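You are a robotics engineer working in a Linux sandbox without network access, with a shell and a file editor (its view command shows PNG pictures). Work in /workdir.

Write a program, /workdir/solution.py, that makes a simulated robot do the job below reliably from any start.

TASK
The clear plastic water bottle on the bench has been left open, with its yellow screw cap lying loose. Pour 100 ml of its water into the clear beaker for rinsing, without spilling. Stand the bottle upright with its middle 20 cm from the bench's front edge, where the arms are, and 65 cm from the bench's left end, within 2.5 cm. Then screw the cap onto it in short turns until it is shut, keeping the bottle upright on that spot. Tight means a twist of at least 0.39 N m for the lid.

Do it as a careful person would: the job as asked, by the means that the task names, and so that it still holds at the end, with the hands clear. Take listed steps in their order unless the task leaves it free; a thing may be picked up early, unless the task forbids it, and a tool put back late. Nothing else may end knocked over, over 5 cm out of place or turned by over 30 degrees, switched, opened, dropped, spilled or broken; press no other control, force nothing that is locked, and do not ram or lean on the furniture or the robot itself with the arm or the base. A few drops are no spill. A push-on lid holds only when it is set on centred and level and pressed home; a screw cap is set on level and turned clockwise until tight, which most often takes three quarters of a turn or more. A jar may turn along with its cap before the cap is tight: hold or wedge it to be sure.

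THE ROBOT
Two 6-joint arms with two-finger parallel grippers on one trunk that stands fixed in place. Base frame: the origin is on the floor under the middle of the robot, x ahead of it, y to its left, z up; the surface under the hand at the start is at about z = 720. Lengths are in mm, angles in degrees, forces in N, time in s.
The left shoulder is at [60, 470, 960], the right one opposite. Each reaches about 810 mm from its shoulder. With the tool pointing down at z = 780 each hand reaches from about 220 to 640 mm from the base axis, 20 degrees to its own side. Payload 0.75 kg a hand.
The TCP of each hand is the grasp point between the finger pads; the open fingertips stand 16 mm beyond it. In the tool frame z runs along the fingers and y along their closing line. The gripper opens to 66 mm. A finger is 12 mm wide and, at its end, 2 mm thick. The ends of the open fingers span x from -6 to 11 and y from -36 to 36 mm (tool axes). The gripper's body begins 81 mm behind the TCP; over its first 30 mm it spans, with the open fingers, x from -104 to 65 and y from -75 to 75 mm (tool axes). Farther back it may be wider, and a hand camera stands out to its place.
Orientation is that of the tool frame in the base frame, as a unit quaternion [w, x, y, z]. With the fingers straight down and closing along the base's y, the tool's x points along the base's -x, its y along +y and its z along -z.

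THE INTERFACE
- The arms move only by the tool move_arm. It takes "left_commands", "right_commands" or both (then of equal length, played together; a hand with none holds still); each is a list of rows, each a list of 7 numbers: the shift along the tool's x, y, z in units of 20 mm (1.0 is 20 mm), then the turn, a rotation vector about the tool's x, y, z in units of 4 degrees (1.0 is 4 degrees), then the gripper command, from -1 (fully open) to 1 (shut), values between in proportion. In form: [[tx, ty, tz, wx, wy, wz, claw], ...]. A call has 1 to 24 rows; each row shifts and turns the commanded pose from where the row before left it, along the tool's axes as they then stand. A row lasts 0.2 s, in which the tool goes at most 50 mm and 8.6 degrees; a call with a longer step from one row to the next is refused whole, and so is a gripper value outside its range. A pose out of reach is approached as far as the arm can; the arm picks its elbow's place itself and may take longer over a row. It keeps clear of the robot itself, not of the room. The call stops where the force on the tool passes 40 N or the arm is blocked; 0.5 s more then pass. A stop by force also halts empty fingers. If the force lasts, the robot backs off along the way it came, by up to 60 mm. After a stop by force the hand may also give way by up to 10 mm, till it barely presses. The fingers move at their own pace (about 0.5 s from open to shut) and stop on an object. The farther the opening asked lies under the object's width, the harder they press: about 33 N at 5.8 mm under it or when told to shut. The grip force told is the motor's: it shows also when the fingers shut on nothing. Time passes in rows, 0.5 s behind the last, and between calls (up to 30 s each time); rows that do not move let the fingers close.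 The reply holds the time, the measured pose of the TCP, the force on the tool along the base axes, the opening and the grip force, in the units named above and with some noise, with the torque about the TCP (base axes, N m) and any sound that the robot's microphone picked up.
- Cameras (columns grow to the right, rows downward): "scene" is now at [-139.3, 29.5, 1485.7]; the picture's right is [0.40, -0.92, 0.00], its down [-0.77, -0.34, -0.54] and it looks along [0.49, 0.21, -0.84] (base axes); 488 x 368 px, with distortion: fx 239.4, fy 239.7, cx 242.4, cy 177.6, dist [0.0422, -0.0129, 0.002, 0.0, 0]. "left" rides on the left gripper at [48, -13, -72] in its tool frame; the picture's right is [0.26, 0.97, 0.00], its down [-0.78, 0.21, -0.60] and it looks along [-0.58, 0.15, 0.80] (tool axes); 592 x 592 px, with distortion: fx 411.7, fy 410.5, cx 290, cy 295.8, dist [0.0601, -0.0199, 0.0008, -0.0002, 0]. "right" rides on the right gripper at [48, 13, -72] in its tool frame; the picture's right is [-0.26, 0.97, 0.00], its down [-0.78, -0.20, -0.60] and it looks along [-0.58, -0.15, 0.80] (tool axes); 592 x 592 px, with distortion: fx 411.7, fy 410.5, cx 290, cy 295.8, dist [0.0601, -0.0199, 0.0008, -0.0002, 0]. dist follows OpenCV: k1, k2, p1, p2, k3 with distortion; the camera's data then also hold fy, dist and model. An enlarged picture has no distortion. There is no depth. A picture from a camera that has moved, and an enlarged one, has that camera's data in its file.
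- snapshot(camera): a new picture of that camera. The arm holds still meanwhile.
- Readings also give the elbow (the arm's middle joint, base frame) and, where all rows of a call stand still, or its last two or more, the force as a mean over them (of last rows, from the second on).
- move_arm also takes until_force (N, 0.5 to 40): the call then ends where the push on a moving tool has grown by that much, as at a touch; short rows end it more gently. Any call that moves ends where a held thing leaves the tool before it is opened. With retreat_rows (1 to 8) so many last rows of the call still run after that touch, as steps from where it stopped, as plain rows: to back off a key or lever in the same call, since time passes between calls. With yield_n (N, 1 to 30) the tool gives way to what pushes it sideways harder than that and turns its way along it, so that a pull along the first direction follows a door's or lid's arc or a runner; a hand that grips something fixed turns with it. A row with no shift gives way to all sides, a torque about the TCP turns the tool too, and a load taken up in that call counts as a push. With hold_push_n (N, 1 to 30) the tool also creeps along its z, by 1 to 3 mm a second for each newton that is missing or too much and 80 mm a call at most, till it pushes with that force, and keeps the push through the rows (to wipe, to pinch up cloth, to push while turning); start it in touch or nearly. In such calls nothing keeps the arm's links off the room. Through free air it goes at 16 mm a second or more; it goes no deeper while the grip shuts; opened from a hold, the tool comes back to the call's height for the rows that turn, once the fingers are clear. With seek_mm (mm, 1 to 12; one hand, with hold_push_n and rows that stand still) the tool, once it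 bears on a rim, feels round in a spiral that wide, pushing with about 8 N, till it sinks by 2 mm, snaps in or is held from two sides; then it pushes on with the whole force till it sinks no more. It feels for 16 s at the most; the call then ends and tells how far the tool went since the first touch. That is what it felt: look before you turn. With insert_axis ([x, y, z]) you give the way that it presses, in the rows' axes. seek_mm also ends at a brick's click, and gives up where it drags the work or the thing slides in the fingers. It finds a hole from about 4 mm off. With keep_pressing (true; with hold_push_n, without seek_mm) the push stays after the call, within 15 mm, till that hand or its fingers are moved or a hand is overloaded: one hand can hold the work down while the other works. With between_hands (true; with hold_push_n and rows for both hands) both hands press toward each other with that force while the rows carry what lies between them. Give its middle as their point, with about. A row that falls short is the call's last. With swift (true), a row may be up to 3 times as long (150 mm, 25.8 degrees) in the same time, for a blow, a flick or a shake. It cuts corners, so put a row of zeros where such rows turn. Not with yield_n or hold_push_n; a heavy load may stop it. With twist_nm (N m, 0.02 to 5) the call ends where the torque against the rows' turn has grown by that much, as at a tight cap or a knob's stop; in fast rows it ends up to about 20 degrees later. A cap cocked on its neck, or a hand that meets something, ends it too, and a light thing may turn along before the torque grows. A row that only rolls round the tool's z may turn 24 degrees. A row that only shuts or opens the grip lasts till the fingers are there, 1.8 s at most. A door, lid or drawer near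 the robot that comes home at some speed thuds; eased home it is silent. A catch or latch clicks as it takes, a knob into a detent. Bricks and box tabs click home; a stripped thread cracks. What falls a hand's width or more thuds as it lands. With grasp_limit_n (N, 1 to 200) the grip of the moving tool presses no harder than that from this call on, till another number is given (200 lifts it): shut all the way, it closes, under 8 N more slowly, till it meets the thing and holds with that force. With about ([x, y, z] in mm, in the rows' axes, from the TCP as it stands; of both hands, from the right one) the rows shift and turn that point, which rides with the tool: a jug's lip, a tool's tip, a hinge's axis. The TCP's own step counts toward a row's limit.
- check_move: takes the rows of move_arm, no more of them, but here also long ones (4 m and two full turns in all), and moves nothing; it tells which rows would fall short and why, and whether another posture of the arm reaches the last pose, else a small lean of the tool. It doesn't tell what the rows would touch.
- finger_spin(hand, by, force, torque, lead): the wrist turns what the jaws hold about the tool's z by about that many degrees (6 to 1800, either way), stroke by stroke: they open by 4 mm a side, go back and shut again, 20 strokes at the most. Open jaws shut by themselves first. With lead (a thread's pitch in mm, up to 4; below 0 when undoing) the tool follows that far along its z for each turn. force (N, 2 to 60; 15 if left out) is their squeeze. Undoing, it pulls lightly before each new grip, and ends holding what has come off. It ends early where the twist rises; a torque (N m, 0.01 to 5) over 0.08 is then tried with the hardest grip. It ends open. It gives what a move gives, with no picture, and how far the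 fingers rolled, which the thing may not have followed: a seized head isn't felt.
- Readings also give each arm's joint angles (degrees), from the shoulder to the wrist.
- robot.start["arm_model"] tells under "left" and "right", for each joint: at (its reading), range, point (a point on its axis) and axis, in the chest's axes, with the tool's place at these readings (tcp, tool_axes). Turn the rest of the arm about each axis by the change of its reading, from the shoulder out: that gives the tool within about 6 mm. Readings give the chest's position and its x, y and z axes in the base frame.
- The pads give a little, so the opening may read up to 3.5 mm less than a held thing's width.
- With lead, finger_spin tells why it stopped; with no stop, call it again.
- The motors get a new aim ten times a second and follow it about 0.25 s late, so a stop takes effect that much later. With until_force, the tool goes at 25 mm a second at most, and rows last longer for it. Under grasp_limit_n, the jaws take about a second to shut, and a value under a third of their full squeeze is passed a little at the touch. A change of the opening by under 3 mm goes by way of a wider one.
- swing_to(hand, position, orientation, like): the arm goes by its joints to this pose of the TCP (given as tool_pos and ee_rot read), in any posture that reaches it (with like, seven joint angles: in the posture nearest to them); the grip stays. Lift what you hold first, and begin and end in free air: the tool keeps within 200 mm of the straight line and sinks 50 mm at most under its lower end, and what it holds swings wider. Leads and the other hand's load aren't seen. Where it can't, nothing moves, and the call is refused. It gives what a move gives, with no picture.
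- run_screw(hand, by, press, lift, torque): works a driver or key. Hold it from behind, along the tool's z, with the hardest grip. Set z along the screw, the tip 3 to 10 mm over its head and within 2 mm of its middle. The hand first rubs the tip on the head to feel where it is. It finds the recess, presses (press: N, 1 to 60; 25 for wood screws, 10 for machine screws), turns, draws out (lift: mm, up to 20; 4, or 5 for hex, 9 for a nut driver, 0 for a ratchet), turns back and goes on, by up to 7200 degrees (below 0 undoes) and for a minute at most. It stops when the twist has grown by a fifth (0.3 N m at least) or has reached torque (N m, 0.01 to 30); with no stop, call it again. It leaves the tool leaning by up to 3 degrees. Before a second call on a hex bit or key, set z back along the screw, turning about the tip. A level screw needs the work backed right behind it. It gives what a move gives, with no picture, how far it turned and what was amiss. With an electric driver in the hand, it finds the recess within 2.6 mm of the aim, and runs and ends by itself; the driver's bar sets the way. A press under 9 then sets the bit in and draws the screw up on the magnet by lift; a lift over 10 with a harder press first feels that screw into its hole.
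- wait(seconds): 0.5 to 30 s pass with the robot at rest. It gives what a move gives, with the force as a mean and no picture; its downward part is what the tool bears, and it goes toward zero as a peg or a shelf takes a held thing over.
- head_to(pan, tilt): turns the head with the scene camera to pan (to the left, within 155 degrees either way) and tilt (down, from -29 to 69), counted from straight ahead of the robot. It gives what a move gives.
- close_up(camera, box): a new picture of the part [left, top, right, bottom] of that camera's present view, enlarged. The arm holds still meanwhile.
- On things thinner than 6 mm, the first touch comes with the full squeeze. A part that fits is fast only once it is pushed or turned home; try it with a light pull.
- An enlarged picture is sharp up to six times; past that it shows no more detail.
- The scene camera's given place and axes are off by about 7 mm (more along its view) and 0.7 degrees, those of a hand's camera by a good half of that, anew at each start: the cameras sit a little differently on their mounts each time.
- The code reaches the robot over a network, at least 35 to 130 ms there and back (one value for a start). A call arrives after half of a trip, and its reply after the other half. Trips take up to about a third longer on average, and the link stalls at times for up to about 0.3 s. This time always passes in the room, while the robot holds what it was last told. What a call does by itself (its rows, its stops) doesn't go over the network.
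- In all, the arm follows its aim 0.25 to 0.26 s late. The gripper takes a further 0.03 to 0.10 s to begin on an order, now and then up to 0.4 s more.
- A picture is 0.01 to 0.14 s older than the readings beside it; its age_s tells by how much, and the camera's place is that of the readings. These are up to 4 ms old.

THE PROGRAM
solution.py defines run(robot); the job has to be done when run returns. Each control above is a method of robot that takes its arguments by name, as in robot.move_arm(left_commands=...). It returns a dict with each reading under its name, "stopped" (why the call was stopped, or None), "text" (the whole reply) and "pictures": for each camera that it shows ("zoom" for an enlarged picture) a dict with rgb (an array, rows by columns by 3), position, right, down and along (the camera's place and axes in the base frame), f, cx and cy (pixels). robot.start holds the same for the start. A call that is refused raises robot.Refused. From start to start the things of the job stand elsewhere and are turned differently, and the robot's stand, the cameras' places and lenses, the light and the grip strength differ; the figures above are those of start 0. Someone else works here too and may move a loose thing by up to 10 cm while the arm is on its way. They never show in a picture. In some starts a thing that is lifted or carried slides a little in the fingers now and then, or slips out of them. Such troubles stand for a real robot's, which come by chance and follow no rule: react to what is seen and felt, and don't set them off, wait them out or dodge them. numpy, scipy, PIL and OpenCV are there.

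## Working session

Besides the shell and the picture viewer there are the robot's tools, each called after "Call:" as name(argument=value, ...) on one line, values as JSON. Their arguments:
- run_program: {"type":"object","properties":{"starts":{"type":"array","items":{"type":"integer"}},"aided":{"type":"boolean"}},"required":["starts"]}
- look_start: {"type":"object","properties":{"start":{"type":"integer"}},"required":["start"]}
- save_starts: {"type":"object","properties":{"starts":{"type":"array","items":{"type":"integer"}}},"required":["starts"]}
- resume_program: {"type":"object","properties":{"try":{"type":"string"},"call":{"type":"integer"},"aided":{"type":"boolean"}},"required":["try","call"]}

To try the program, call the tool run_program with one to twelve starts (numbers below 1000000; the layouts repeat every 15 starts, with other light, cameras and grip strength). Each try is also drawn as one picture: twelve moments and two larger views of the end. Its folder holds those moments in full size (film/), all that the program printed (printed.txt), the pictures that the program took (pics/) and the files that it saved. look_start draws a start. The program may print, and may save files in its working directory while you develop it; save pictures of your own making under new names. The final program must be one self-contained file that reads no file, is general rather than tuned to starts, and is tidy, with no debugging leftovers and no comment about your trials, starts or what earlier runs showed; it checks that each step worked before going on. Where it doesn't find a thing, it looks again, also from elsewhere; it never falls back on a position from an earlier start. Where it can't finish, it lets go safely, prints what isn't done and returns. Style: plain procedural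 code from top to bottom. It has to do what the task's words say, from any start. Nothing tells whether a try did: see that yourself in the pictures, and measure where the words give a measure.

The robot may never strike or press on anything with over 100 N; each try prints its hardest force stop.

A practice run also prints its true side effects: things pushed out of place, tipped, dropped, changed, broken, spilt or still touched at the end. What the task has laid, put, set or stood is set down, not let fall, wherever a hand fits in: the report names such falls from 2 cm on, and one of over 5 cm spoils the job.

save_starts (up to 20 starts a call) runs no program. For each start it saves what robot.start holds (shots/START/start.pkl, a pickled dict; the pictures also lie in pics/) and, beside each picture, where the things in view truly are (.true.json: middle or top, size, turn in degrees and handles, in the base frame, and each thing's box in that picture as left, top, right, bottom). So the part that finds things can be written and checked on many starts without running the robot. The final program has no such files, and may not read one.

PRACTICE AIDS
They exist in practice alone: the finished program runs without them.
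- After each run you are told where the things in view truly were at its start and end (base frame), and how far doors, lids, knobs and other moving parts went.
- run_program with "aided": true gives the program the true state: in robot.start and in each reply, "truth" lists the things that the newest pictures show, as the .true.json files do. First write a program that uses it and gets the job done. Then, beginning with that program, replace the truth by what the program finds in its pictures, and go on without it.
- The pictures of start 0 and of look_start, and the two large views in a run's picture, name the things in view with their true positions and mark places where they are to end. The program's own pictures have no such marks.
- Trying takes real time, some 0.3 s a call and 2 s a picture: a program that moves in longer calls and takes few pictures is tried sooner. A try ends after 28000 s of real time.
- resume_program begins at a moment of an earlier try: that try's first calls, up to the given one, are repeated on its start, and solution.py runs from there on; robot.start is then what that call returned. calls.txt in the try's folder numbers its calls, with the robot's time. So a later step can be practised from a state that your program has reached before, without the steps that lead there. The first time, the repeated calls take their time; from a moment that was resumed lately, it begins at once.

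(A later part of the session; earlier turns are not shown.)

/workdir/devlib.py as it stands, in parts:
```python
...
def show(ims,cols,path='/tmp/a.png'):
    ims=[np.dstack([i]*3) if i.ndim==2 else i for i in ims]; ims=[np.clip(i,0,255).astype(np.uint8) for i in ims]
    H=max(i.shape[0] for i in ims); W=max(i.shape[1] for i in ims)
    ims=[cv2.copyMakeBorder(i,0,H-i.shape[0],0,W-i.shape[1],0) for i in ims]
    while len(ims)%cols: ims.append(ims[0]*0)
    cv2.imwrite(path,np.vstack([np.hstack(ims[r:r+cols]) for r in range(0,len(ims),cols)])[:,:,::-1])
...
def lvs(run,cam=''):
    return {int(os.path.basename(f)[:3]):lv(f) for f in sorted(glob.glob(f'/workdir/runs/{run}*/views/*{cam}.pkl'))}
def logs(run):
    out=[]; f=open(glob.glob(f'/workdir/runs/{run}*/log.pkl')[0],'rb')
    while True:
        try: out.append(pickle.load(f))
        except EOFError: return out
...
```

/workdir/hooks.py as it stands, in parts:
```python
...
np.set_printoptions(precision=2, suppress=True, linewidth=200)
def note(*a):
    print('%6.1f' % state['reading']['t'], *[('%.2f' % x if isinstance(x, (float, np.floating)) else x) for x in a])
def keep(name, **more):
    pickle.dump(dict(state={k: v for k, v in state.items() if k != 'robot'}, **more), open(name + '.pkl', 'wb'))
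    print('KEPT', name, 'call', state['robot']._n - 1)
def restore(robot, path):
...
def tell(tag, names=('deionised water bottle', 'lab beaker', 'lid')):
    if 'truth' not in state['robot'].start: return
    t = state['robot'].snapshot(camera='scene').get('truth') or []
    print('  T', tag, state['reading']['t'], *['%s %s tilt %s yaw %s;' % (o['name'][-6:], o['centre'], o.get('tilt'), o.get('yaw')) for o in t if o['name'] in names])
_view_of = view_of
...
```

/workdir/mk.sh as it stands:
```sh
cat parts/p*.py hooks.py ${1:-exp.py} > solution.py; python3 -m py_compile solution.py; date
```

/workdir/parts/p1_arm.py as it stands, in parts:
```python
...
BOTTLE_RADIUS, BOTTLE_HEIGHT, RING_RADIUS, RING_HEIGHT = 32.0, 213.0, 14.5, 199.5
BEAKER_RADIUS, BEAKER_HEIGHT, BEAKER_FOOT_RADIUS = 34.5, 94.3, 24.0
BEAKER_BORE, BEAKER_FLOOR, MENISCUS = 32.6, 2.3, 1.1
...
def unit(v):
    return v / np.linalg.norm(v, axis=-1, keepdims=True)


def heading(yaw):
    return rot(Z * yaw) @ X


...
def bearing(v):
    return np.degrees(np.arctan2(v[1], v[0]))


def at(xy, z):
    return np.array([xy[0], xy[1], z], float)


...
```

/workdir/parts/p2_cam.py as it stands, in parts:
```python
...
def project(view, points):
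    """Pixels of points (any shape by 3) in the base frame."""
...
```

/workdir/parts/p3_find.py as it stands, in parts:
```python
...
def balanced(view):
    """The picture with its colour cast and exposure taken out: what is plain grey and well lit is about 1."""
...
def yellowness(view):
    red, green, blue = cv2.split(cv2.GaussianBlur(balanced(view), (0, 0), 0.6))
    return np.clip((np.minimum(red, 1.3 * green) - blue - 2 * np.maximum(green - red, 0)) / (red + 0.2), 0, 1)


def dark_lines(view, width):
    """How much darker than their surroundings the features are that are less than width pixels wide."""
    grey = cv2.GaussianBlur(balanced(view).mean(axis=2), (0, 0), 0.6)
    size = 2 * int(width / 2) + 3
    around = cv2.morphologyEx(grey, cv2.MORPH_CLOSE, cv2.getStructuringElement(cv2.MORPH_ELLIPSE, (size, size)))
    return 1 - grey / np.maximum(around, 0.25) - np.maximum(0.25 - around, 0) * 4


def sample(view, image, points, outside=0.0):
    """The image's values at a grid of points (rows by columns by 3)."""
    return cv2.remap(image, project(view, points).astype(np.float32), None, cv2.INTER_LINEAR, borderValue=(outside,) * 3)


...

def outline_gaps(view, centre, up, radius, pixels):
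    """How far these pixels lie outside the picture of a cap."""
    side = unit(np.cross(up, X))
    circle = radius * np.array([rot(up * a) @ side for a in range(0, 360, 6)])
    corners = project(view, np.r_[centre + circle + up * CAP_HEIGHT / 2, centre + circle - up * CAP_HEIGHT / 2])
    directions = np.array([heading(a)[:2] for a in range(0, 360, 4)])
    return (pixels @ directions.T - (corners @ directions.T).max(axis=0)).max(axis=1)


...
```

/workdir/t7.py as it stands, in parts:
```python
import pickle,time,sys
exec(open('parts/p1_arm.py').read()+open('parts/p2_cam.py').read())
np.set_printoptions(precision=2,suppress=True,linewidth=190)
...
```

```bash
cd /workdir && python3 - <<'E'
s=open('hooks.py').read()
s=s.replace('''def note(*a):
    print(''','''def _say(*a):
    with open('notes.txt', 'a') as f: print(*a, file=f)
def note(*a):
    _say(''').replace("print('KEPT'","_say('KEPT'").replace("print('  T'","_say('  T'")
s=s.replace("""*['%s %s tilt %s yaw %s;' % (o['name'][-6:], o['centre'], o.get('tilt'), o.get('yaw')) for o in t if o['name'] in names])""",
"""*['%s %d,%d,%d t%s y%d;' % (o['name'][-6:], *o['centre'], o.get('tilt'), o.get('yaw') or 0) for o in t if o['name'] in names])""")
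open('hooks.py','w').write(s)
E
for s in 15 16 17 18 19 20; do echo == $s; grep -E 'survey|follow|bottle in hand|T gripped|T lifted|T poured|later|cap in hand|cap lifted|cap over|seek|STOPP|SOUND|T down|T stood|T cap gr' runs/016_start$s/printed.txt | sed 's/np.float64//g; s/beaker \[[^;]*;//; s/\.0,/,/g' | cut -c1-150 | grep -v 'T down 1[0-2]\|T down 9'; done
```

```text
== 15
  70.6 survey [349.04  10.22] 1.06
KEPT survey call 52
 143.7 bottle in hand [-89.7   -0.24 -16.13] [-0.98  0.   -0.17] 59.00 33.00
  T gripped 143.7 bottle [360, -56, 827.0] tilt 0 yaw -81.0;  lid [290, 100, 726.0] tilt 0 yaw -90.0;
 146.8 follow [([-0.5, 0.5], 0.4, (0.0))]
  T lifted 146.8 bottle [359, -57, 921.0] tilt 2 yaw -81.0;  lid [290, 100, 726.0] tilt 0 yaw -90.0;
 156.5 follow [([0, 0.5], 0.4, (0.0)), ([1, 0.0], 0.4, (1.5))]
  T poured 246.7 bottle [511, -44, 878.0] tilt 88 yaw -142.0;  lid [290, 100, 726.0] tilt 0 yaw -90.0;
 251.3 later 100.16
 257.8 follow [([-9, 0.5], 0.28, (0.0)), ([-7, 0.5], 0.28, (3.0))]
KEPT poured call 160
 298.4 cap in hand [ 3.02  0.79 12.52] [-0.34 -0.   -0.94] 14.90 30.60 32.50
  T cap gripped 298.4 bottle [430, -259, 927.0] tilt 4 yaw -122.0;  lid [290, 100, 727.0] tilt 0 yaw -90.0;
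 302.3 cap lifted [ 2.33  0.79 13.21] [-0.35 -0.   -0.93] 14.90
 309.0 follow [([-14.5, 1.0], 0.24, (-7.5)), ([-9.5, 1.5], 0.24, (0.0))]
 313.2 follow [([-9, 1.5], 0.23, (0.0)), ([-7, 1.5], 0.24, (3.0))]
  T down 323.2 bottle [351, 16, 828.0] tilt 4 yaw -87.0;  lid [308, 191, 971.0] tilt 1 yaw -36.0;
 328.5 bottle in hand [-91.1   -0.68  -6.97] [-0.99 -0.   -0.17] 58.30 33.10
  T stood 328.5 bottle [353, 23, 828.0] tilt 1 yaw -87.0;  lid [309, 191, 972.0] tilt 1 yaw -36.0;
KEPT stood call 219
 332.0 cap over neck [ 2.01  0.79 14.23] [-0.31 -0.   -0.95] 14.90
== 16
  71.8 survey [450.32  59.06] 0.67
KEPT survey call 52
 140.9 bottle in hand [-89.03   0.87 -14.52] [-0.99  0.01 -0.17] 58.80 31.00
  T gripped 140.9 bottle [542, -95, 827.0] tilt 0 yaw 149.0;  lid [390, 150, 726.0] tilt 0 yaw -90.0;
 144.4 follow [([-4, 0.0], 0.35, (0.0)), ([5, 1.0], 0.36, (12.0))]
  T lifted 144.4 bottle [538, -98, 909.0] tilt 1 yaw 152.0;  lid [390, 150, 726.0] tilt 0 yaw -90.0;
 152.9 follow [([-5.5, 0.0], 0.34, (0.0)), ([4, 1.0], 0.34, (12.0))]
  T poured 243.9 bottle [545, 64, 850.0] tilt 89 yaw -138.0;  lid [390, 150, 726.0] tilt 0 yaw -90.0;
 248.5 later 92.15
 255.3 follow [([-12.5, -1.0], 0.26, (-3.0)), ([-10, -1.0], 0.26, (0.0))]
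KEPT poured call 156
 298.7 cap in hand [ 4.12  0.57 12.71] [-0.34  0.   -0.94] 15.25 30.70 32.50
  T cap gripped 298.7 bottle [432, -248, 919.0] tilt 7 yaw 144.0;  lid [392, 156, 727.0] tilt 0 yaw -89.0;
 303.1 cap lifted [ 3.15  0.57 13.58] [-0.33  0.   -0.94] 15.25
 310.2 follow [([-22, -0.5], 0.22, (-18.0)), ([-6.5, 0.5], 0.21, (0.0))]
 314.6 follow [([-8, -0.5], 0.21, (-1.5)), ([-7, -0.5], 0.21, (0.0))]
 325.5 STOPPED move_arm stopped in row 1 (right hand): the force on the tool passed its limit at 40 N (the readings are from after the stop); the comm
  T down 325.5 bottle [452, 70, 829.0] tilt 8 yaw 159.0;  lid [409, 247, 968.0] tilt 1 yaw -99.0;
== 17
  70.8 survey [408.   -39.97] 1.00
KEPT survey call 52
 141.3 bottle in hand [-88.14   1.49 -15.08] [-0.98  0.   -0.17] 58.10 32.00
  T gripped 141.3 bottle [373, -197, 827.0] tilt 0 yaw 66.0;  lid [340, 50, 726.0] tilt 0 yaw -90.0;
 144.6 follow [([-1, 0.0], 0.64, (0.0)), ([0, 0.0], 0.65, (1.5))]
  T lifted 144.6 bottle [372, -197, 927.0] tilt 2 yaw 66.0;  lid [340, 50, 726.0] tilt 0 yaw -90.0;
 154.2 follow [([-11.5, -0.5], 0.32, (0.0)), ([-3, 0.5], 0.32, (12.0))]
  T poured 243.3 bottle [565, -73, 853.0] tilt 89 yaw 33.0;  lid [340, 50, 726.0] tilt 0 yaw -90.0;
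 247.7 later 94.49
 254.2 follow [([-11.5, -0.5], 0.32, (0.0)), ([-4, 0.0], 0.32, (10.5))]
KEPT poured call 158
 300.3 cap in hand [ 3.86 -0.89 11.74] [-0.34  0.   -0.94] 14.48 30.50 33.00
  T cap gripped 300.3 bottle [416, -268, 928.0] tilt 3 yaw 34.0;  lid [340, 50, 727.0] tilt 0 yaw -90.0;
 304.2 cap lifted [ 3.6  -0.89 11.88] [-0.35  0.   -0.94] 14.48
 309.8 follow [([-19.5, -2.0], 0.24, (-6.0)), ([-15, -2.0], 0.23, (0.0))]
 314.7 follow [([-19.5, -2.0], 0.24, (-6.0)), ([-15.5, -2.5], 0.23, (0.0))]
  T down 324.8 bottle [401, -47, 828.0] tilt 3 yaw 59.0;  lid [361, 140, 968.0] tilt 1 yaw -57.0;
 330.6 bottle in hand [-87.22   0.71 -14.56] [-0.98 -0.   -0.17] 58.60 32.00
  T stood 330.6 bottle [402, -41, 827.0] tilt 0 yaw 59.0;  lid [362, 140, 969.0] tilt 1 yaw -57.0;
KEPT stood call 224
 335.2 cap over neck [ 5.53 -0.89 11.11] [-0.34  0.   -0.94] 14.48
 352.6 STOPPED move_arm stopped in row 3 (left hand): it sank and bears again, or is held from two sides; the commanded pose is now the measured one
 352.6 seek stopped in row 3 (left hand): it sank and bears again, or is held from two sides; the commanded pose is now the measured one [  0.83  -1.7
 422.4 STOPPED move_arm stopped in row 3 (left hand): the torque grew by the amount asked; the commanded pose is now the measured one
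== 18
  71.7 survey [453.53  59.76] 2.59
KEPT survey call 52
 141.1 bottle in hand [-88.38   1.5  -14.93] [-0.98  0.   -0.17] 58.80 30.90
  T gripped 141.1 bottle [376, -47, 827.0] tilt 0 yaw 70.0;  lid [390, 150, 726.0] tilt 0 yaw -90.0;
 144.3 follow [([-1, 0.0], 0.31, (0.0)), ([0, 0.0], 0.32, (1.5))]
  T lifted 144.3 bottle [375, -48, 918.0] tilt 2 yaw 70.0;  lid [390, 150, 726.0] tilt 0 yaw -90.0;
 154.3 follow [([-2, 0.0], 0.35, (0.0)), ([-1, 0.0], 0.35, (1.5))]
  T poured 256.2 bottle [608, -51, 881.0] tilt 94 yaw 29.0;  lid [390, 150, 726.0] tilt 0 yaw -90.0;
 260.9 later 145.57
 267.9 follow [([-11, -2.0], 0.18, (0.0)), ([-7, -2.0], 0.19, (6.0))]
KEPT poured call 161
== 19
  73.2 survey [406.    12.03] 4.55
KEPT survey call 52
 145.2 bottle in hand [-88.51   0.91 -13.87] [-0.99  0.   -0.17] 58.90 32.00
  T gripped 145.2 bottle [559, -47, 827.0] tilt 0 yaw 95.0;  lid [340, 100, 726.0] tilt 0 yaw -90.0;
 148.4 follow [([-3, 0.0], 0.38, (0.0)), ([5.5, 1.0], 0.42, (10.5))]
  T lifted 148.4 bottle [558, -49, 903.0] tilt 2 yaw 95.0;  lid [340, 100, 726.0] tilt 0 yaw -90.0;
 157.1 follow [([-5.5, -0.5], 0.35, (0.0)), ([2.5, 0.0], 0.37, (10.5))]
  T poured 248.7 bottle [444, 96, 864.0] tilt 89 yaw 45.0;  lid [340, 100, 726.0] tilt 0 yaw -90.0;
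 253.2 later 99.83
 260.0 follow [([-5.5, -1.0], 0.34, (0.0)), ([3, 0.0], 0.37, (10.5))]
KEPT poured call 157
== 20
  70.8 survey [348.03   7.  ] -0.42
KEPT survey call 52
 138.2 bottle in hand [-90.02  -1.12 -14.71] [-0.98  0.   -0.18] 58.50 32.10
  T gripped 138.2 bottle [300, 17, 827.0] tilt 0 yaw 146.0;  lid [290, 100, 726.0] tilt 0 yaw -90.0;
 141.5 follow [([-0.5, 0.0], 0.61, (0.0))]
  T lifted 141.5 bottle [298, 15, 917.0] tilt 3 yaw 146.0;  lid [290, 100, 726.0] tilt 0 yaw -90.0;
 152.5 follow [([-0.5, 0.0], 0.57, (0.0)), ([0.5, 0.0], 0.57, (1.5))]
  T poured 235.6 bottle [569, -112, 878.0] tilt 88 yaw 38.0;  lid [290, 100, 726.0] tilt 0 yaw -90.0;
 240.0 later 95.82
 246.6 follow [([-0.5, -0.5], 0.58, (0.0)), ([0.5, -0.5], 0.58, (1.5))]
KEPT poured call 148
 290.1 cap in hand [ 2.85  0.3  11.98] [-0.34 -0.   -0.94] 14.88 30.60 33.40
  T cap gripped 290.1 bottle [433, -258, 932.0] tilt 1 yaw 91.0;  lid [290, 98, 727.0] tilt 0 yaw -90.0;
 293.9 cap lifted [ 2.35  0.3  11.86] [-0.34 -0.   -0.94] 14.88
 303.1 follow [([0, 0.5], 0.57, (0.0)), ([1.5, 0.0], 0.57, (3.0))]
 307.3 follow [([-0.5, 0.0], 0.59, (0.0)), ([1, -0.5], 0.6, (3.0))]
  T down 317.2 bottle [351, 10, 827.0] tilt 0 yaw 126.0;  lid [314, 188, 971.0] tilt 1 yaw 48.0;
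 322.4 bottle in hand [-87.46  -1.51 -15.78] [-0.98 -0.   -0.18] 58.10 32.60
  T stood 322.4 bottle [353, 10, 827.0] tilt 0 yaw 125.0;  lid [314, 188, 971.0] tilt 1 yaw 48.0;
KEPT stood call 208
 326.1 cap over neck [ 1.48  0.3  10.44] [-0.42 -0.   -0.91] 14.88
 353.6 seek None [ -0.84   3.25 932.72]
 420.7 STOPPED move_arm stopped in row 5 (left hand): the torque grew by the amount asked; the commanded pose is now the measured one
```

```bash
cd /workdir && cat > t26.py <<'E'
from devlib import *
ims=[]
for s in (15,16,17,18):
    V=lvs('016_start%d'%s,'right'); ks=list(V)[2:8]
    row=[cv2.putText(cv2.resize(V[k]['rgb'][::-1,::-1],(330,330),interpolation=cv2.INTER_AREA),'%d t%.0f'%(s,V[k]['t']),(5,20),0,0.7,(255,0,0),2) for k in ks]
    ims+=row+[np.zeros((330,330,3))]*(6-len(row))
show(ims,6)
E
python3 t26.py
```

```text
(no output)
```

View /tmp/a.png

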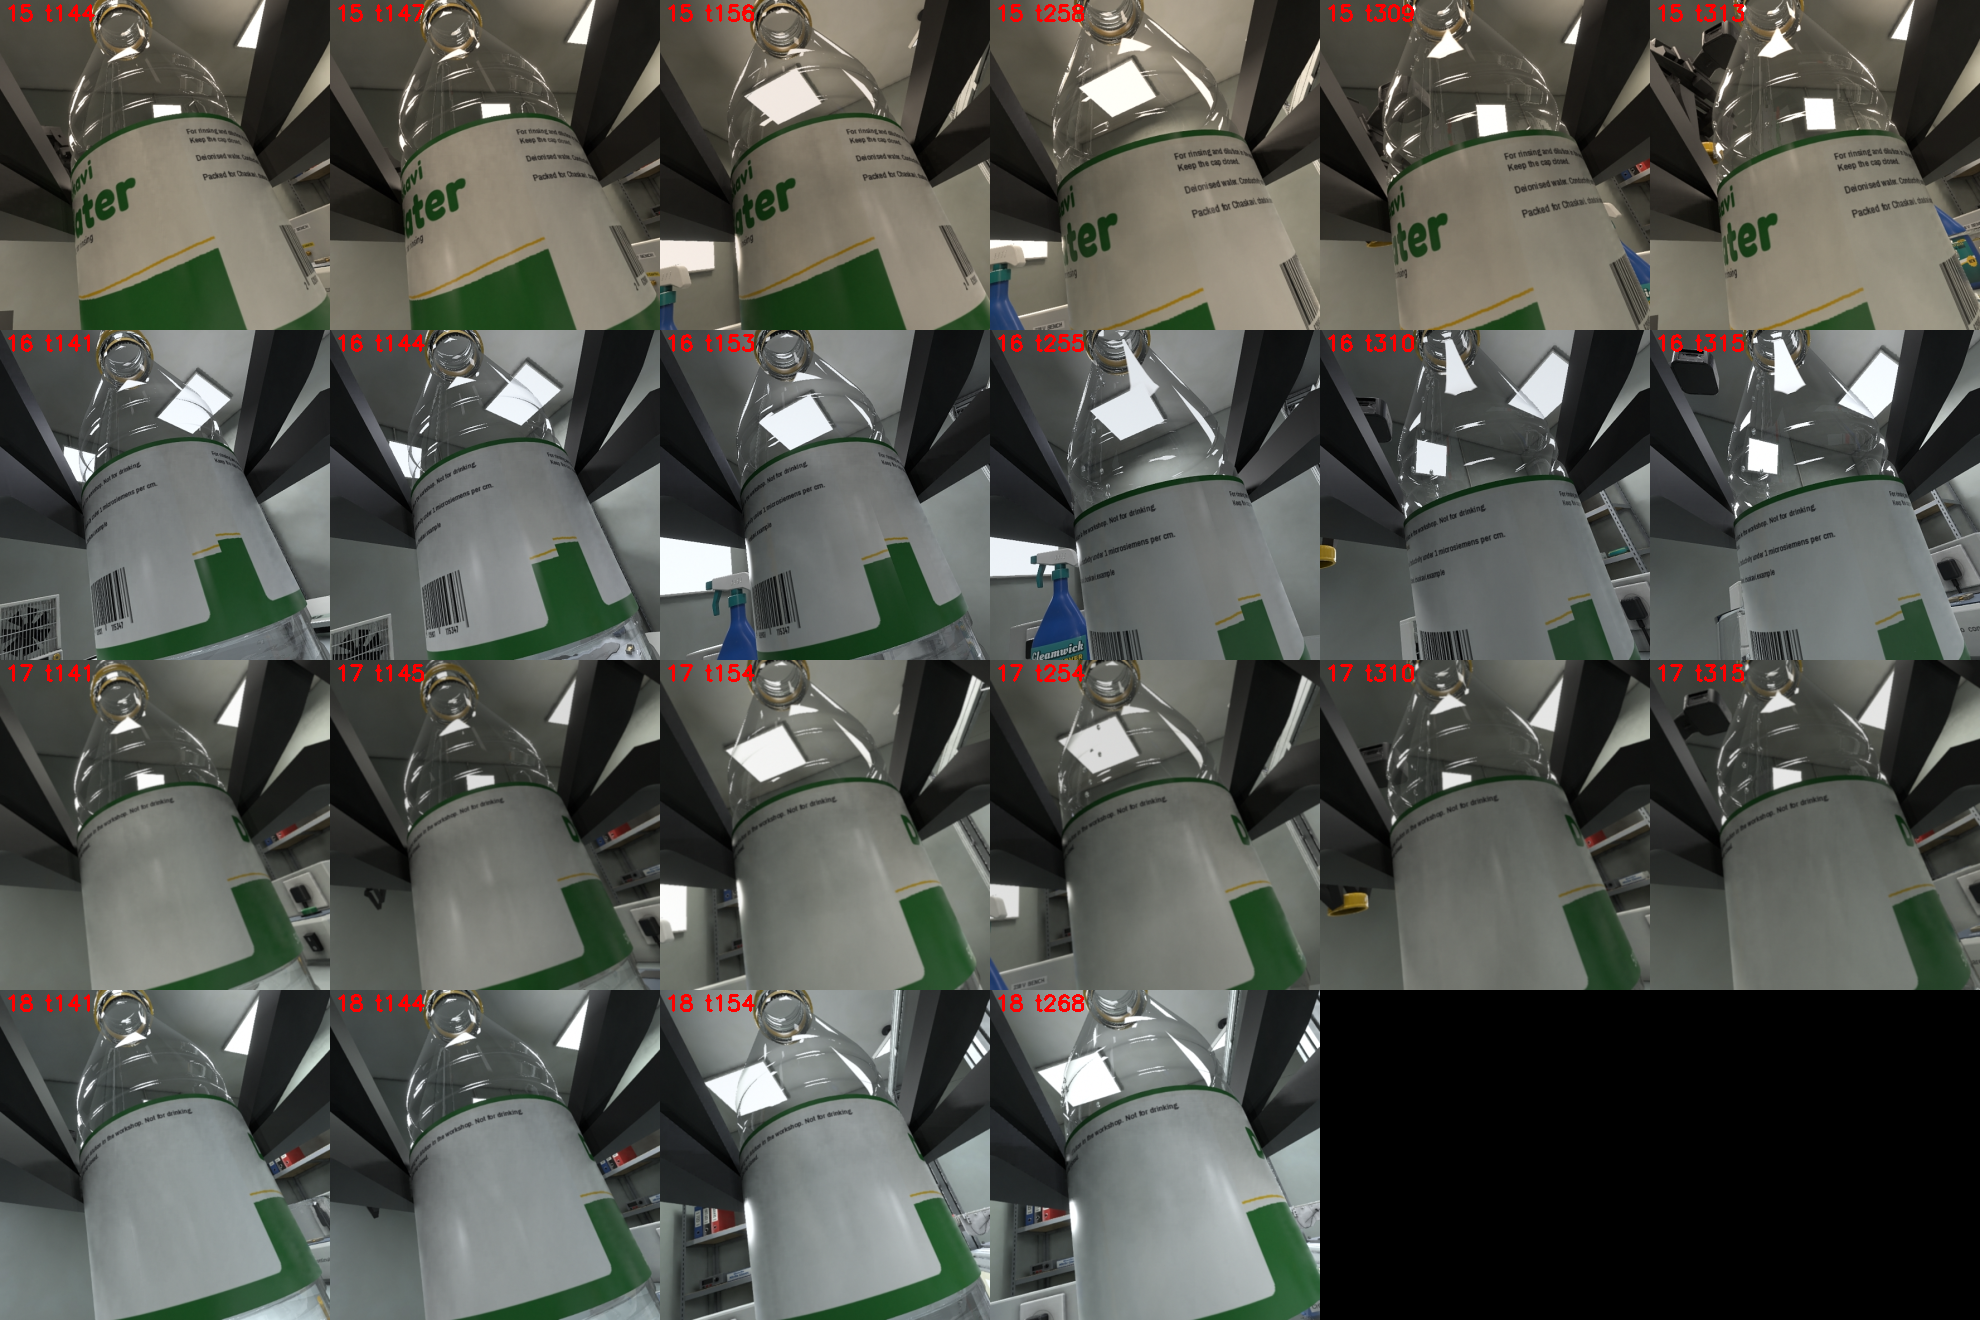

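```bash
cd /workdir && cat > t27.py <<'E'
from devlib import *
ims=[]
for s in (15,16,17,18,19,20):
    V=lvs('016_start%d'%s,'right'); k=list(V)[2]; v=V[k]; k2=list(V)[3]
    p,R=v['tools']['right']; ring,up=V[k2]['held']['right']
    c=p+R@ring; a0=bearing(v['p']-c)
    H=np.arange(150,50,-0.25); A=a0+np.arange(-70,70,0.5)
    P=at(c,720)+H[:,None,None]*Z+32*np.array([heading(a) for a in A])
    im=cv2.remap(v['rgb'],project(v,P).astype(np.float32),None,cv2.INTER_LINEAR)
    r,g,b=cv2.split(im.astype(np.float32)); gr=(g-np.maximum(r,b))/(g+15)
    prof=gr[:,90:190].mean(1); on=H[(prof>0.5*prof[H>112].max())&(H>112)]; print(s,on.max(),on.min(),prof[H>112].max(), 'tcp',p[2]-720, 'low',H[(prof>0.1)&(H<100)].min())
    ims.append(im)
for s in (15,16,17,18,19,20):
    V=lvs('016_start%d'%s,'right'); v=V[list(V)[2]]; ims.append(np.vstack([v['rgb'][::-1,::-1][:140,90:370],np.dstack([yellowness(v)[::-1,::-1][:140,90:370]*600]*3)]))
show(ims,6)
for s in (15,16,17):
    L=logs('016_start%d'%s); print(s,[(int(l['reading']['t']),l['reading']['right_gripper_width']) for l in L[::4] if 138<l['reading']['t']<330])
E
python3 t27.py
```

```text
15 112.25 112.25 0.08749711 tcp 108.35945651967631 low 70.75
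16 112.25 112.25 0.18817103 tcp 109.2977548670159 low 63.0
17 112.5 112.25 0.145591 tcp 110.0790510868377 low 64.5
18 112.25 112.25 0.14722253 tcp 109.85901523095401 low 64.5Traceback (most recent call last):
  File "/workdir/t27.py", line 11, in <module>
    prof=gr[:,90:190].mean(1); on=H[(prof>0.5*prof[H>112].max())&(H>112)]; print(s,on.max(),on.min(),prof[H>112].max(), 'tcp',p[2]-720, 'low',H[(prof>0.1)&(H<100)].min())
                                                                                                                                              ~~~~~~~~~~~~~~~~~~~~~~~~~^^
    return umr_minimum(a, axis, None, out, keepdims, initial, where)
ValueError: zero-size array to reduction operation minimum which has no identity
```

View /tmp/a.png

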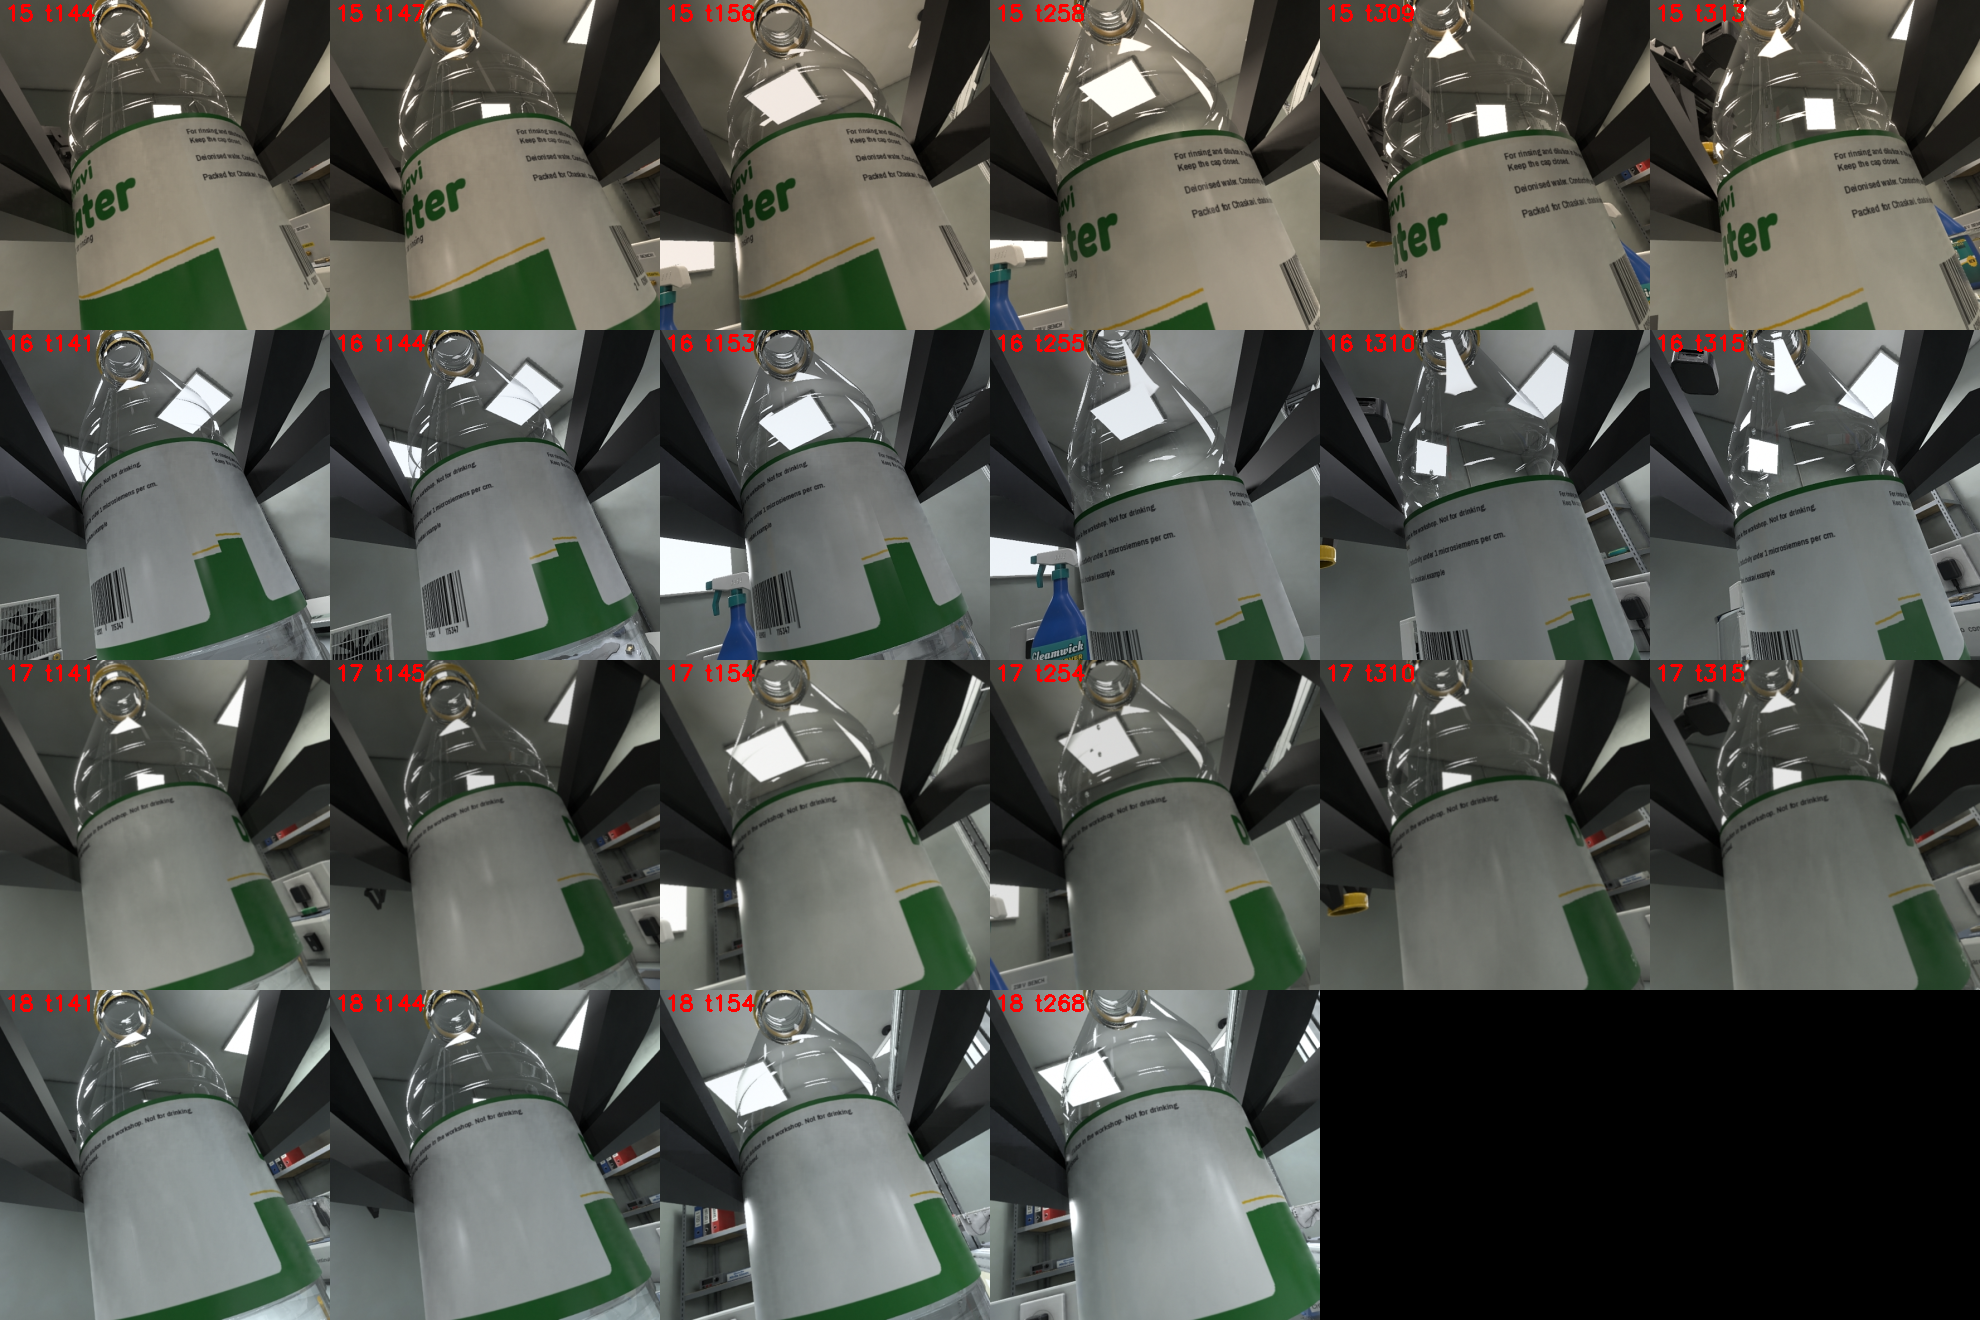

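```bash
cd /workdir && cat > t27.py <<'E'
from devlib import *
ims=[]
for s in (17,20):
    V=lvs('016_start%d'%s,'right'); ks=list(V); 
    p,R=V[ks[2]]['tools']['right']; ring,up=V[ks[3]]['held']['right']; c=p+R@ring
    L=lvs('016_start%d'%s,'left')
    for v in (V[ks[0]],L[list(L)[0]]):
        a0=bearing(v['p']-c); H=np.arange(220,-5,-0.3); A=np.arange(-45,45,0.3)
        P=at(c,720)+H[:,None,None]*Z+A[None,:,None]*heading(a0+90)
        im=cv2.remap(v['rgb'],project(v,P).astype(np.float32),None,cv2.INTER_CUBIC)
        for h in range(0,220,20): y=int((220-h)/0.3); cv2.line(im,(0,y),(12,y),(255,0,0),1); cv2.putText(im,str(h),(0,y-2),0,0.35,(255,0,0),1)
        ims.append(im); print(v['p']-c)
show(ims,4)
for s in (15,16,17,20):
    L=logs('016_start%d'%s); print(s,[(int(l['reading']['t']),l['reading']['right_gripper_width']) for l in L[::8] if 138<l['reading']['t']<330])
E
python3 t27.py
```

```text
[ -63.25 -148.41 -125.36]
[-269.15  227.54  226.19]
[   0.7  -160.81 -129.7 ]
[-346.28   95.33  226.01]
15 [(138, 66.2), (151, 58.9), (170, 58.3), (197, 58.3), (224, 58.3), (251, 58.2), (275, 58.2), (289, 58.2), (296, 58.2), (315, 58.2), (321, 58.2)]
16 [(144, 58.6), (164, 58.6), (175, 58.6), (203, 58.6), (230, 58.3), (258, 58.3), (279, 58.3), (287, 58.3), (294, 58.3), (310, 58.3), (321, 58.3), (328, 66.2)]
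17 [(139, 66.1), (163, 56.6), (169, 56.6), (196, 56.6), (223, 56.6), (250, 56.6), (275, 55.7), (289, 55.7), (295, 55.7), (309, 55.7), (320, 55.7), (327, 65.8)]
20 [(150, 58.5), (169, 58.5), (196, 58.5), (222, 58.6), (249, 58.5), (274, 58.5), (284, 58.5), (299, 58.5), (312, 58.5), (319, 66.1), (329, 58.1)]
```

View /tmp/a.png

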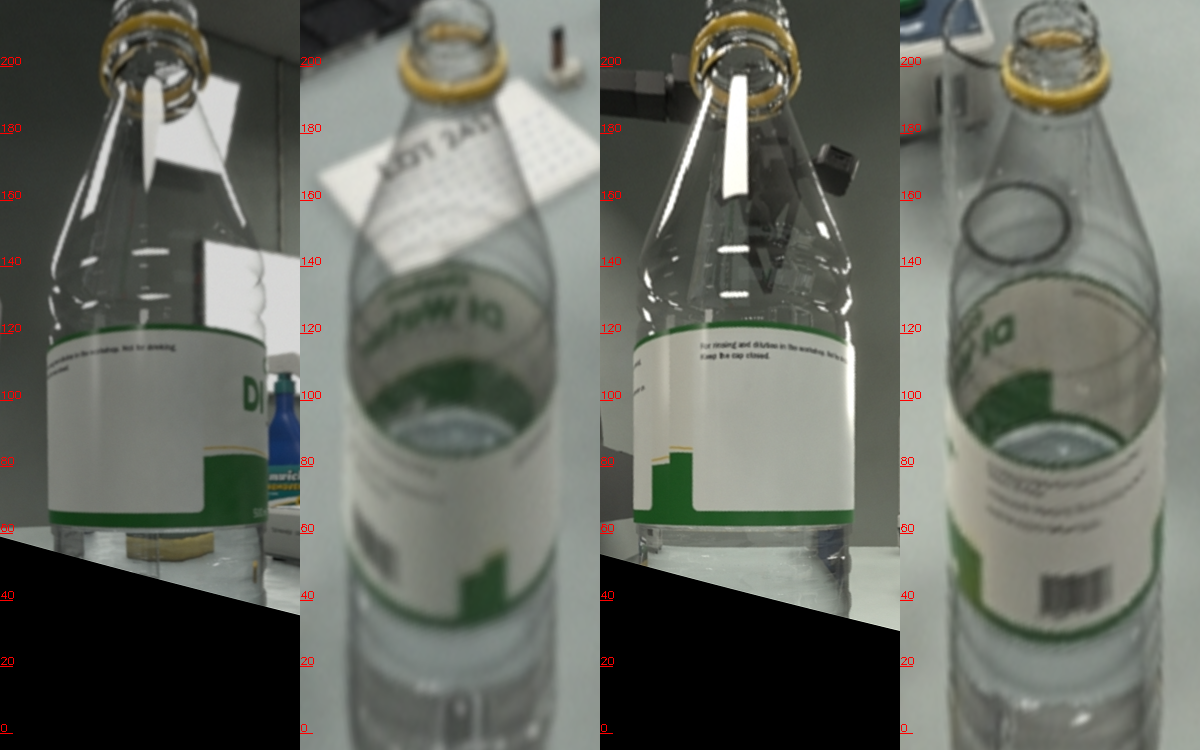

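```bash
cd /workdir
python3 - <<'E'
p='parts/p1_arm.py'; s=open(p).read()
s=s.replace("BEAKER_RADIUS, BEAKER_HEIGHT, BEAKER_FOOT_RADIUS =","LABEL_BOTTOM, LABEL_LINE = 63.6, 111.3\nBEAKER_RADIUS, BEAKER_HEIGHT, BEAKER_FOOT_RADIUS =")
open(p,'w').write(s)
p='parts/p3_find.py'; s=open(p).read()
s=s.replace('''def dark_lines(view, width):''','''def greenness(view):
    red, green, blue = cv2.split(cv2.GaussianBlur(balanced(view), (0, 0), 0.8))
    return np.clip((green - np.maximum(red, blue)) / (green + 0.05) / 0.2, 0, 1)


def dark_lines(view, width):''')
s=s.replace('''def outline_gaps(''','''def bottle_scores(view, green, yellow, rings, ups):
    """How well the green edges of the label and the yellow ring fit the picture, for bottles with these rings and axes."""
    sides = unit(np.cross(ups, view['p'] - rings))
    fronts = np.cross(sides, ups)

    def arc(image, height, radius, half_angle):
        angles = np.radians(np.linspace(-half_angle, half_angle, 25))[:, None]
        points = (rings + (height - RING_HEIGHT) * ups)[:, None] + radius * (np.cos(angles) * fronts[:, None] + np.sin(angles) * sides[:, None])
        return sample(view, image, points, outside=np.nan)

    line = arc(green, LABEL_LINE, BOTTLE_RADIUS, 55) - (arc(green, LABEL_LINE - 2.5, BOTTLE_RADIUS, 55) + arc(green, LABEL_LINE + 2.5, BOTTLE_RADIUS, 55)) / 2
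    edge = arc(green, LABEL_BOTTOM + 0.7, BOTTLE_RADIUS, 55) - arc(green, LABEL_BOTTOM - 0.7, BOTTLE_RADIUS, 55)
    ring = arc(yellow, RING_HEIGHT, RING_RADIUS, 173) - arc(yellow, RING_HEIGHT, RING_RADIUS + 5, 173)
    return np.nan_to_num(line + 0 * line).mean(axis=1) + 0.5 * np.nan_to_num(edge).mean(axis=1) + np.nan_to_num(ring).mean(axis=1)


def fit_bottle(view, bottle, freedoms):
    """Fit a bottle (ring, up) to the picture; each freedom is the largest shift and turn about the origin that is tried."""
    green, yellow = greenness(view), np.clip((yellowness(view) - 0.05) / 0.15, 0, 1)
    ticks = np.stack(np.meshgrid(*[np.linspace(-1, 1, 17)] * len(freedoms)), axis=-1).reshape(-1, len(freedoms))
    for share, blur in ((1, 5), (0.25, 2), (0.08, 1)):
        changes = share * ticks @ freedoms
        turns = Rotation.from_rotvec(changes[:, 3:], degrees=True)
        rings, ups = turns.apply(bottle[0]) + changes[:, :3], turns.apply(bottle[1])
        scores = bottle_scores(view, cv2.GaussianBlur(green, (0, 0), blur), cv2.GaussianBlur(yellow, (0, 0), blur), rings, ups)
        bottle = rings[np.argmax(scores)], ups[np.argmax(scores)]
    return bottle, scores.max()


def outline_gaps(''').replace('line + 0 * line','line')
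open(p,'w').write(s)
E
cat > t28.py <<'E'
from devlib import *
for s in (15,16,17,18,19,20):
    V=lvs('016_start%d'%s,'right'); ks=list(V); b=None
    for k in ks[2:]:
        v=V[k]; p,R=v['tools']['right']; w=dict(v,p=R.T@(v['p']-p),R=R.T@v['R'])
        t0=time.time()
        if b is None or k==ks[-1] and len(ks)>8:
            b=(R.T@(at(p,919.5)-p),R.T@Z); b,sc=fit_bottle(w,b,np.array([[*R[0]*12,0,0,0],[*R[1]*12,0,0,0],[*R[2]*3,0,0,0]])); b0=b
        else: b,sc=fit_bottle(w,b,np.diag([12.,0,10,0,8,0])[[0,2,4]])
        ring,up=b
        print(s,'%.0f'%v['t'],ring,'grip h %.1f'%(199.5-ring@up),'axis z %.1f'%((ring-(ring@up)*up)[2]),'tilt %.1f'%np.degrees(np.arccos((R@up)[2])),'ringz %.1f'%(p+R@ring)[2],'score %.2f'%sc,'%.2fs'%(time.time()-t0))
E
python3 t28.py
```

```text
15 144 [-91.31  -0.28 -14.58] grip h 107.1 axis z 1.6 tilt nan ringz 920.8 score 1.19 0.93s
15 147 [-92.26  -0.28 -15.48] grip h 106.0 axis z 2.6 tilt 1.3 ringz 1016.2 score 1.39 0.87s
15 156 [-92.39  -0.28 -15.22] grip h 105.9 axis z 2.7 tilt 0.7 ringz 1025.7 score 1.39 0.69s
15 258 [-85.48  -0.28 -25.9 ] grip h 110.2 axis z 0.2 tilt 4.7 ringz 1002.7 score 1.30 0.93s
15 309 [-87.68  -0.28 -24.97] grip h 108.4 axis z 3.0 tilt 6.7 ringz 1027.8 score 1.27 1.06s
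15 313 [-86.15  -0.28 -25.77] grip h 109.6 axis z 1.3 tilt 6.7 ringz 933.0 score 1.24 0.85s
15 328 [-92.71  -0.06  -5.4 ] grip h 107.2 axis z 10.4 tilt 0.0 ringz 920.8 score 1.66 1.00s
16 141 [-88.78   0.7  -14.63] grip h 109.5 axis z 0.6 tilt 0.0 ringz 919.3 score 1.49 0.81s
16 144 [-87.96   0.7  -18.67] grip h 109.6 axis z -0.3 tilt 1.3 ringz 1002.6 score 1.48 0.87s
16 153 [-87.55   0.7  -20.07] grip h 109.7 axis z -0.5 tilt 1.2 ringz 1020.4 score 1.48 0.93s
16 255 [-78.08   0.7  -27.1 ] grip h 116.9 axis z 1.3 tilt 7.2 ringz 980.7 score 1.32 1.04s
16 310 [-81.73   0.7  -23.64] grip h 114.8 axis z 7.5 tilt 10.2 ringz 1017.3 score 1.27 1.02s
16 315 [-78.59   0.7  -24.95] grip h 117.1 axis z 2.0 tilt 9.3 ringz 925.0 score 1.27 1.00s
16 330 [-91.27  -0.3    0.43] grip h 109.7 axis z 16.0 tilt 0.0 ringz 919.7 score 2.03 1.07s
17 141 [-89.02   0.85 -14.25] grip h 109.4 axis z 1.4 tilt 0.0 ringz 920.2 score 1.58 1.16s
17 145 [-89.23   0.85 -15.21] grip h 109.0 axis z 0.6 tilt 1.9 ringz 1021.3 score 1.57 1.01s
17 154 [-85.46   0.85 -26.23] grip h 110.2 axis z -4.9 tilt 2.2 ringz 1021.1 score 1.31 1.09s
17 254 [-85.24   0.85 -26.31] grip h 110.4 axis z -5.2 tilt 1.8 ringz 998.0 score 1.25 1.01s
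17 310 [-84.31   0.85 -29.8 ] grip h 110.4 axis z -6.9 tilt 4.1 ringz 1025.7 score 1.08 1.12s
17 315 [-84.16   0.85 -30.1 ] grip h 110.4 axis z -7.1 tilt 5.1 ringz 933.7 score 1.09 1.24s
17 331 [-88.85   0.06 -13.42] grip h 109.7 axis z 2.2 tilt 0.0 ringz 920.9 score 1.65 1.09s
18 141 [-89.42   1.16 -13.93] grip h 109.0 axis z 1.7 tilt nan ringz 920.3 score 1.30 1.01s
18 144 [-89.12   1.16 -16.05] grip h 109.0 axis z 1.4 tilt 1.1 ringz 1012.0 score 1.33 1.10s
18 154 [-89.16   1.16 -16.33] grip h 108.9 axis z 0.9 tilt 0.7 ringz 1019.0 score 1.35 1.14s
18 268 [-86.3    1.16 -25.23] grip h 109.7 axis z -4.8 tilt 2.5 ringz 995.7 score 1.04 1.20s
19 145 [-89.52   0.27 -13.25] grip h 109.0 axis z 2.2 tilt 0.0 ringz 920.4 score 1.29 1.10s
19 148 [-89.08   0.27 -16.63] grip h 108.9 axis z 2.2 tilt 1.0 ringz 997.1 score 1.27 1.15s
19 157 [-88.01   0.27 -19.37] grip h 109.4 axis z 2.2 tilt 2.2 ringz 1018.1 score 1.33 1.11s
19 260 [-87.67   0.27 -18.95] grip h 109.8 axis z 2.4 tilt 2.4 ringz 995.4 score 1.33 1.16s
20 138 [-90.41  -0.99 -14.47] grip h 108.0 axis z 1.6 tilt 0.0 ringz 919.8 score 1.85 0.99s
20 142 [-90.58  -0.99 -15.07] grip h 107.7 axis z 1.4 tilt 2.4 ringz 1009.9 score 1.82 1.16s
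20 152 [-90.57  -0.99 -14.75] grip h 107.8 axis z 1.7 tilt 1.0 ringz 1025.4 score 1.75 1.03s
20 247 [-90.59  -0.99 -14.74] grip h 107.7 axis z 1.6 tilt 2.9 ringz 1004.0 score 1.76 0.97s
20 303 [-90.52  -0.99 -14.47] grip h 107.8 axis z 1.5 tilt 1.0 ringz 1029.0 score 1.78 1.07s
20 307 [-90.7   -0.99 -14.96] grip h 107.6 axis z 1.4 tilt 0.2 ringz 934.9 score 1.81 0.95s
20 322 [-88.56  -1.28 -14.65] grip h 109.7 axis z 1.1 tilt nan ringz 920.4 score 1.61 1.08s/workdir/t28.py:11: RuntimeWarning: invalid value encountered in arccos
  print(s,'%.0f'%v['t'],ring,'grip h %.1f'%(199.5-ring@up),'axis z %.1f'%((ring-(ring@up)*up)[2]),'tilt %.1f'%np.degrees(np.arccos((R@up)[2])),'ringz %.1f'%(p+R@ring)[2],'score %.2f'%sc,'%.2fs'%(time.time()-t0))
```

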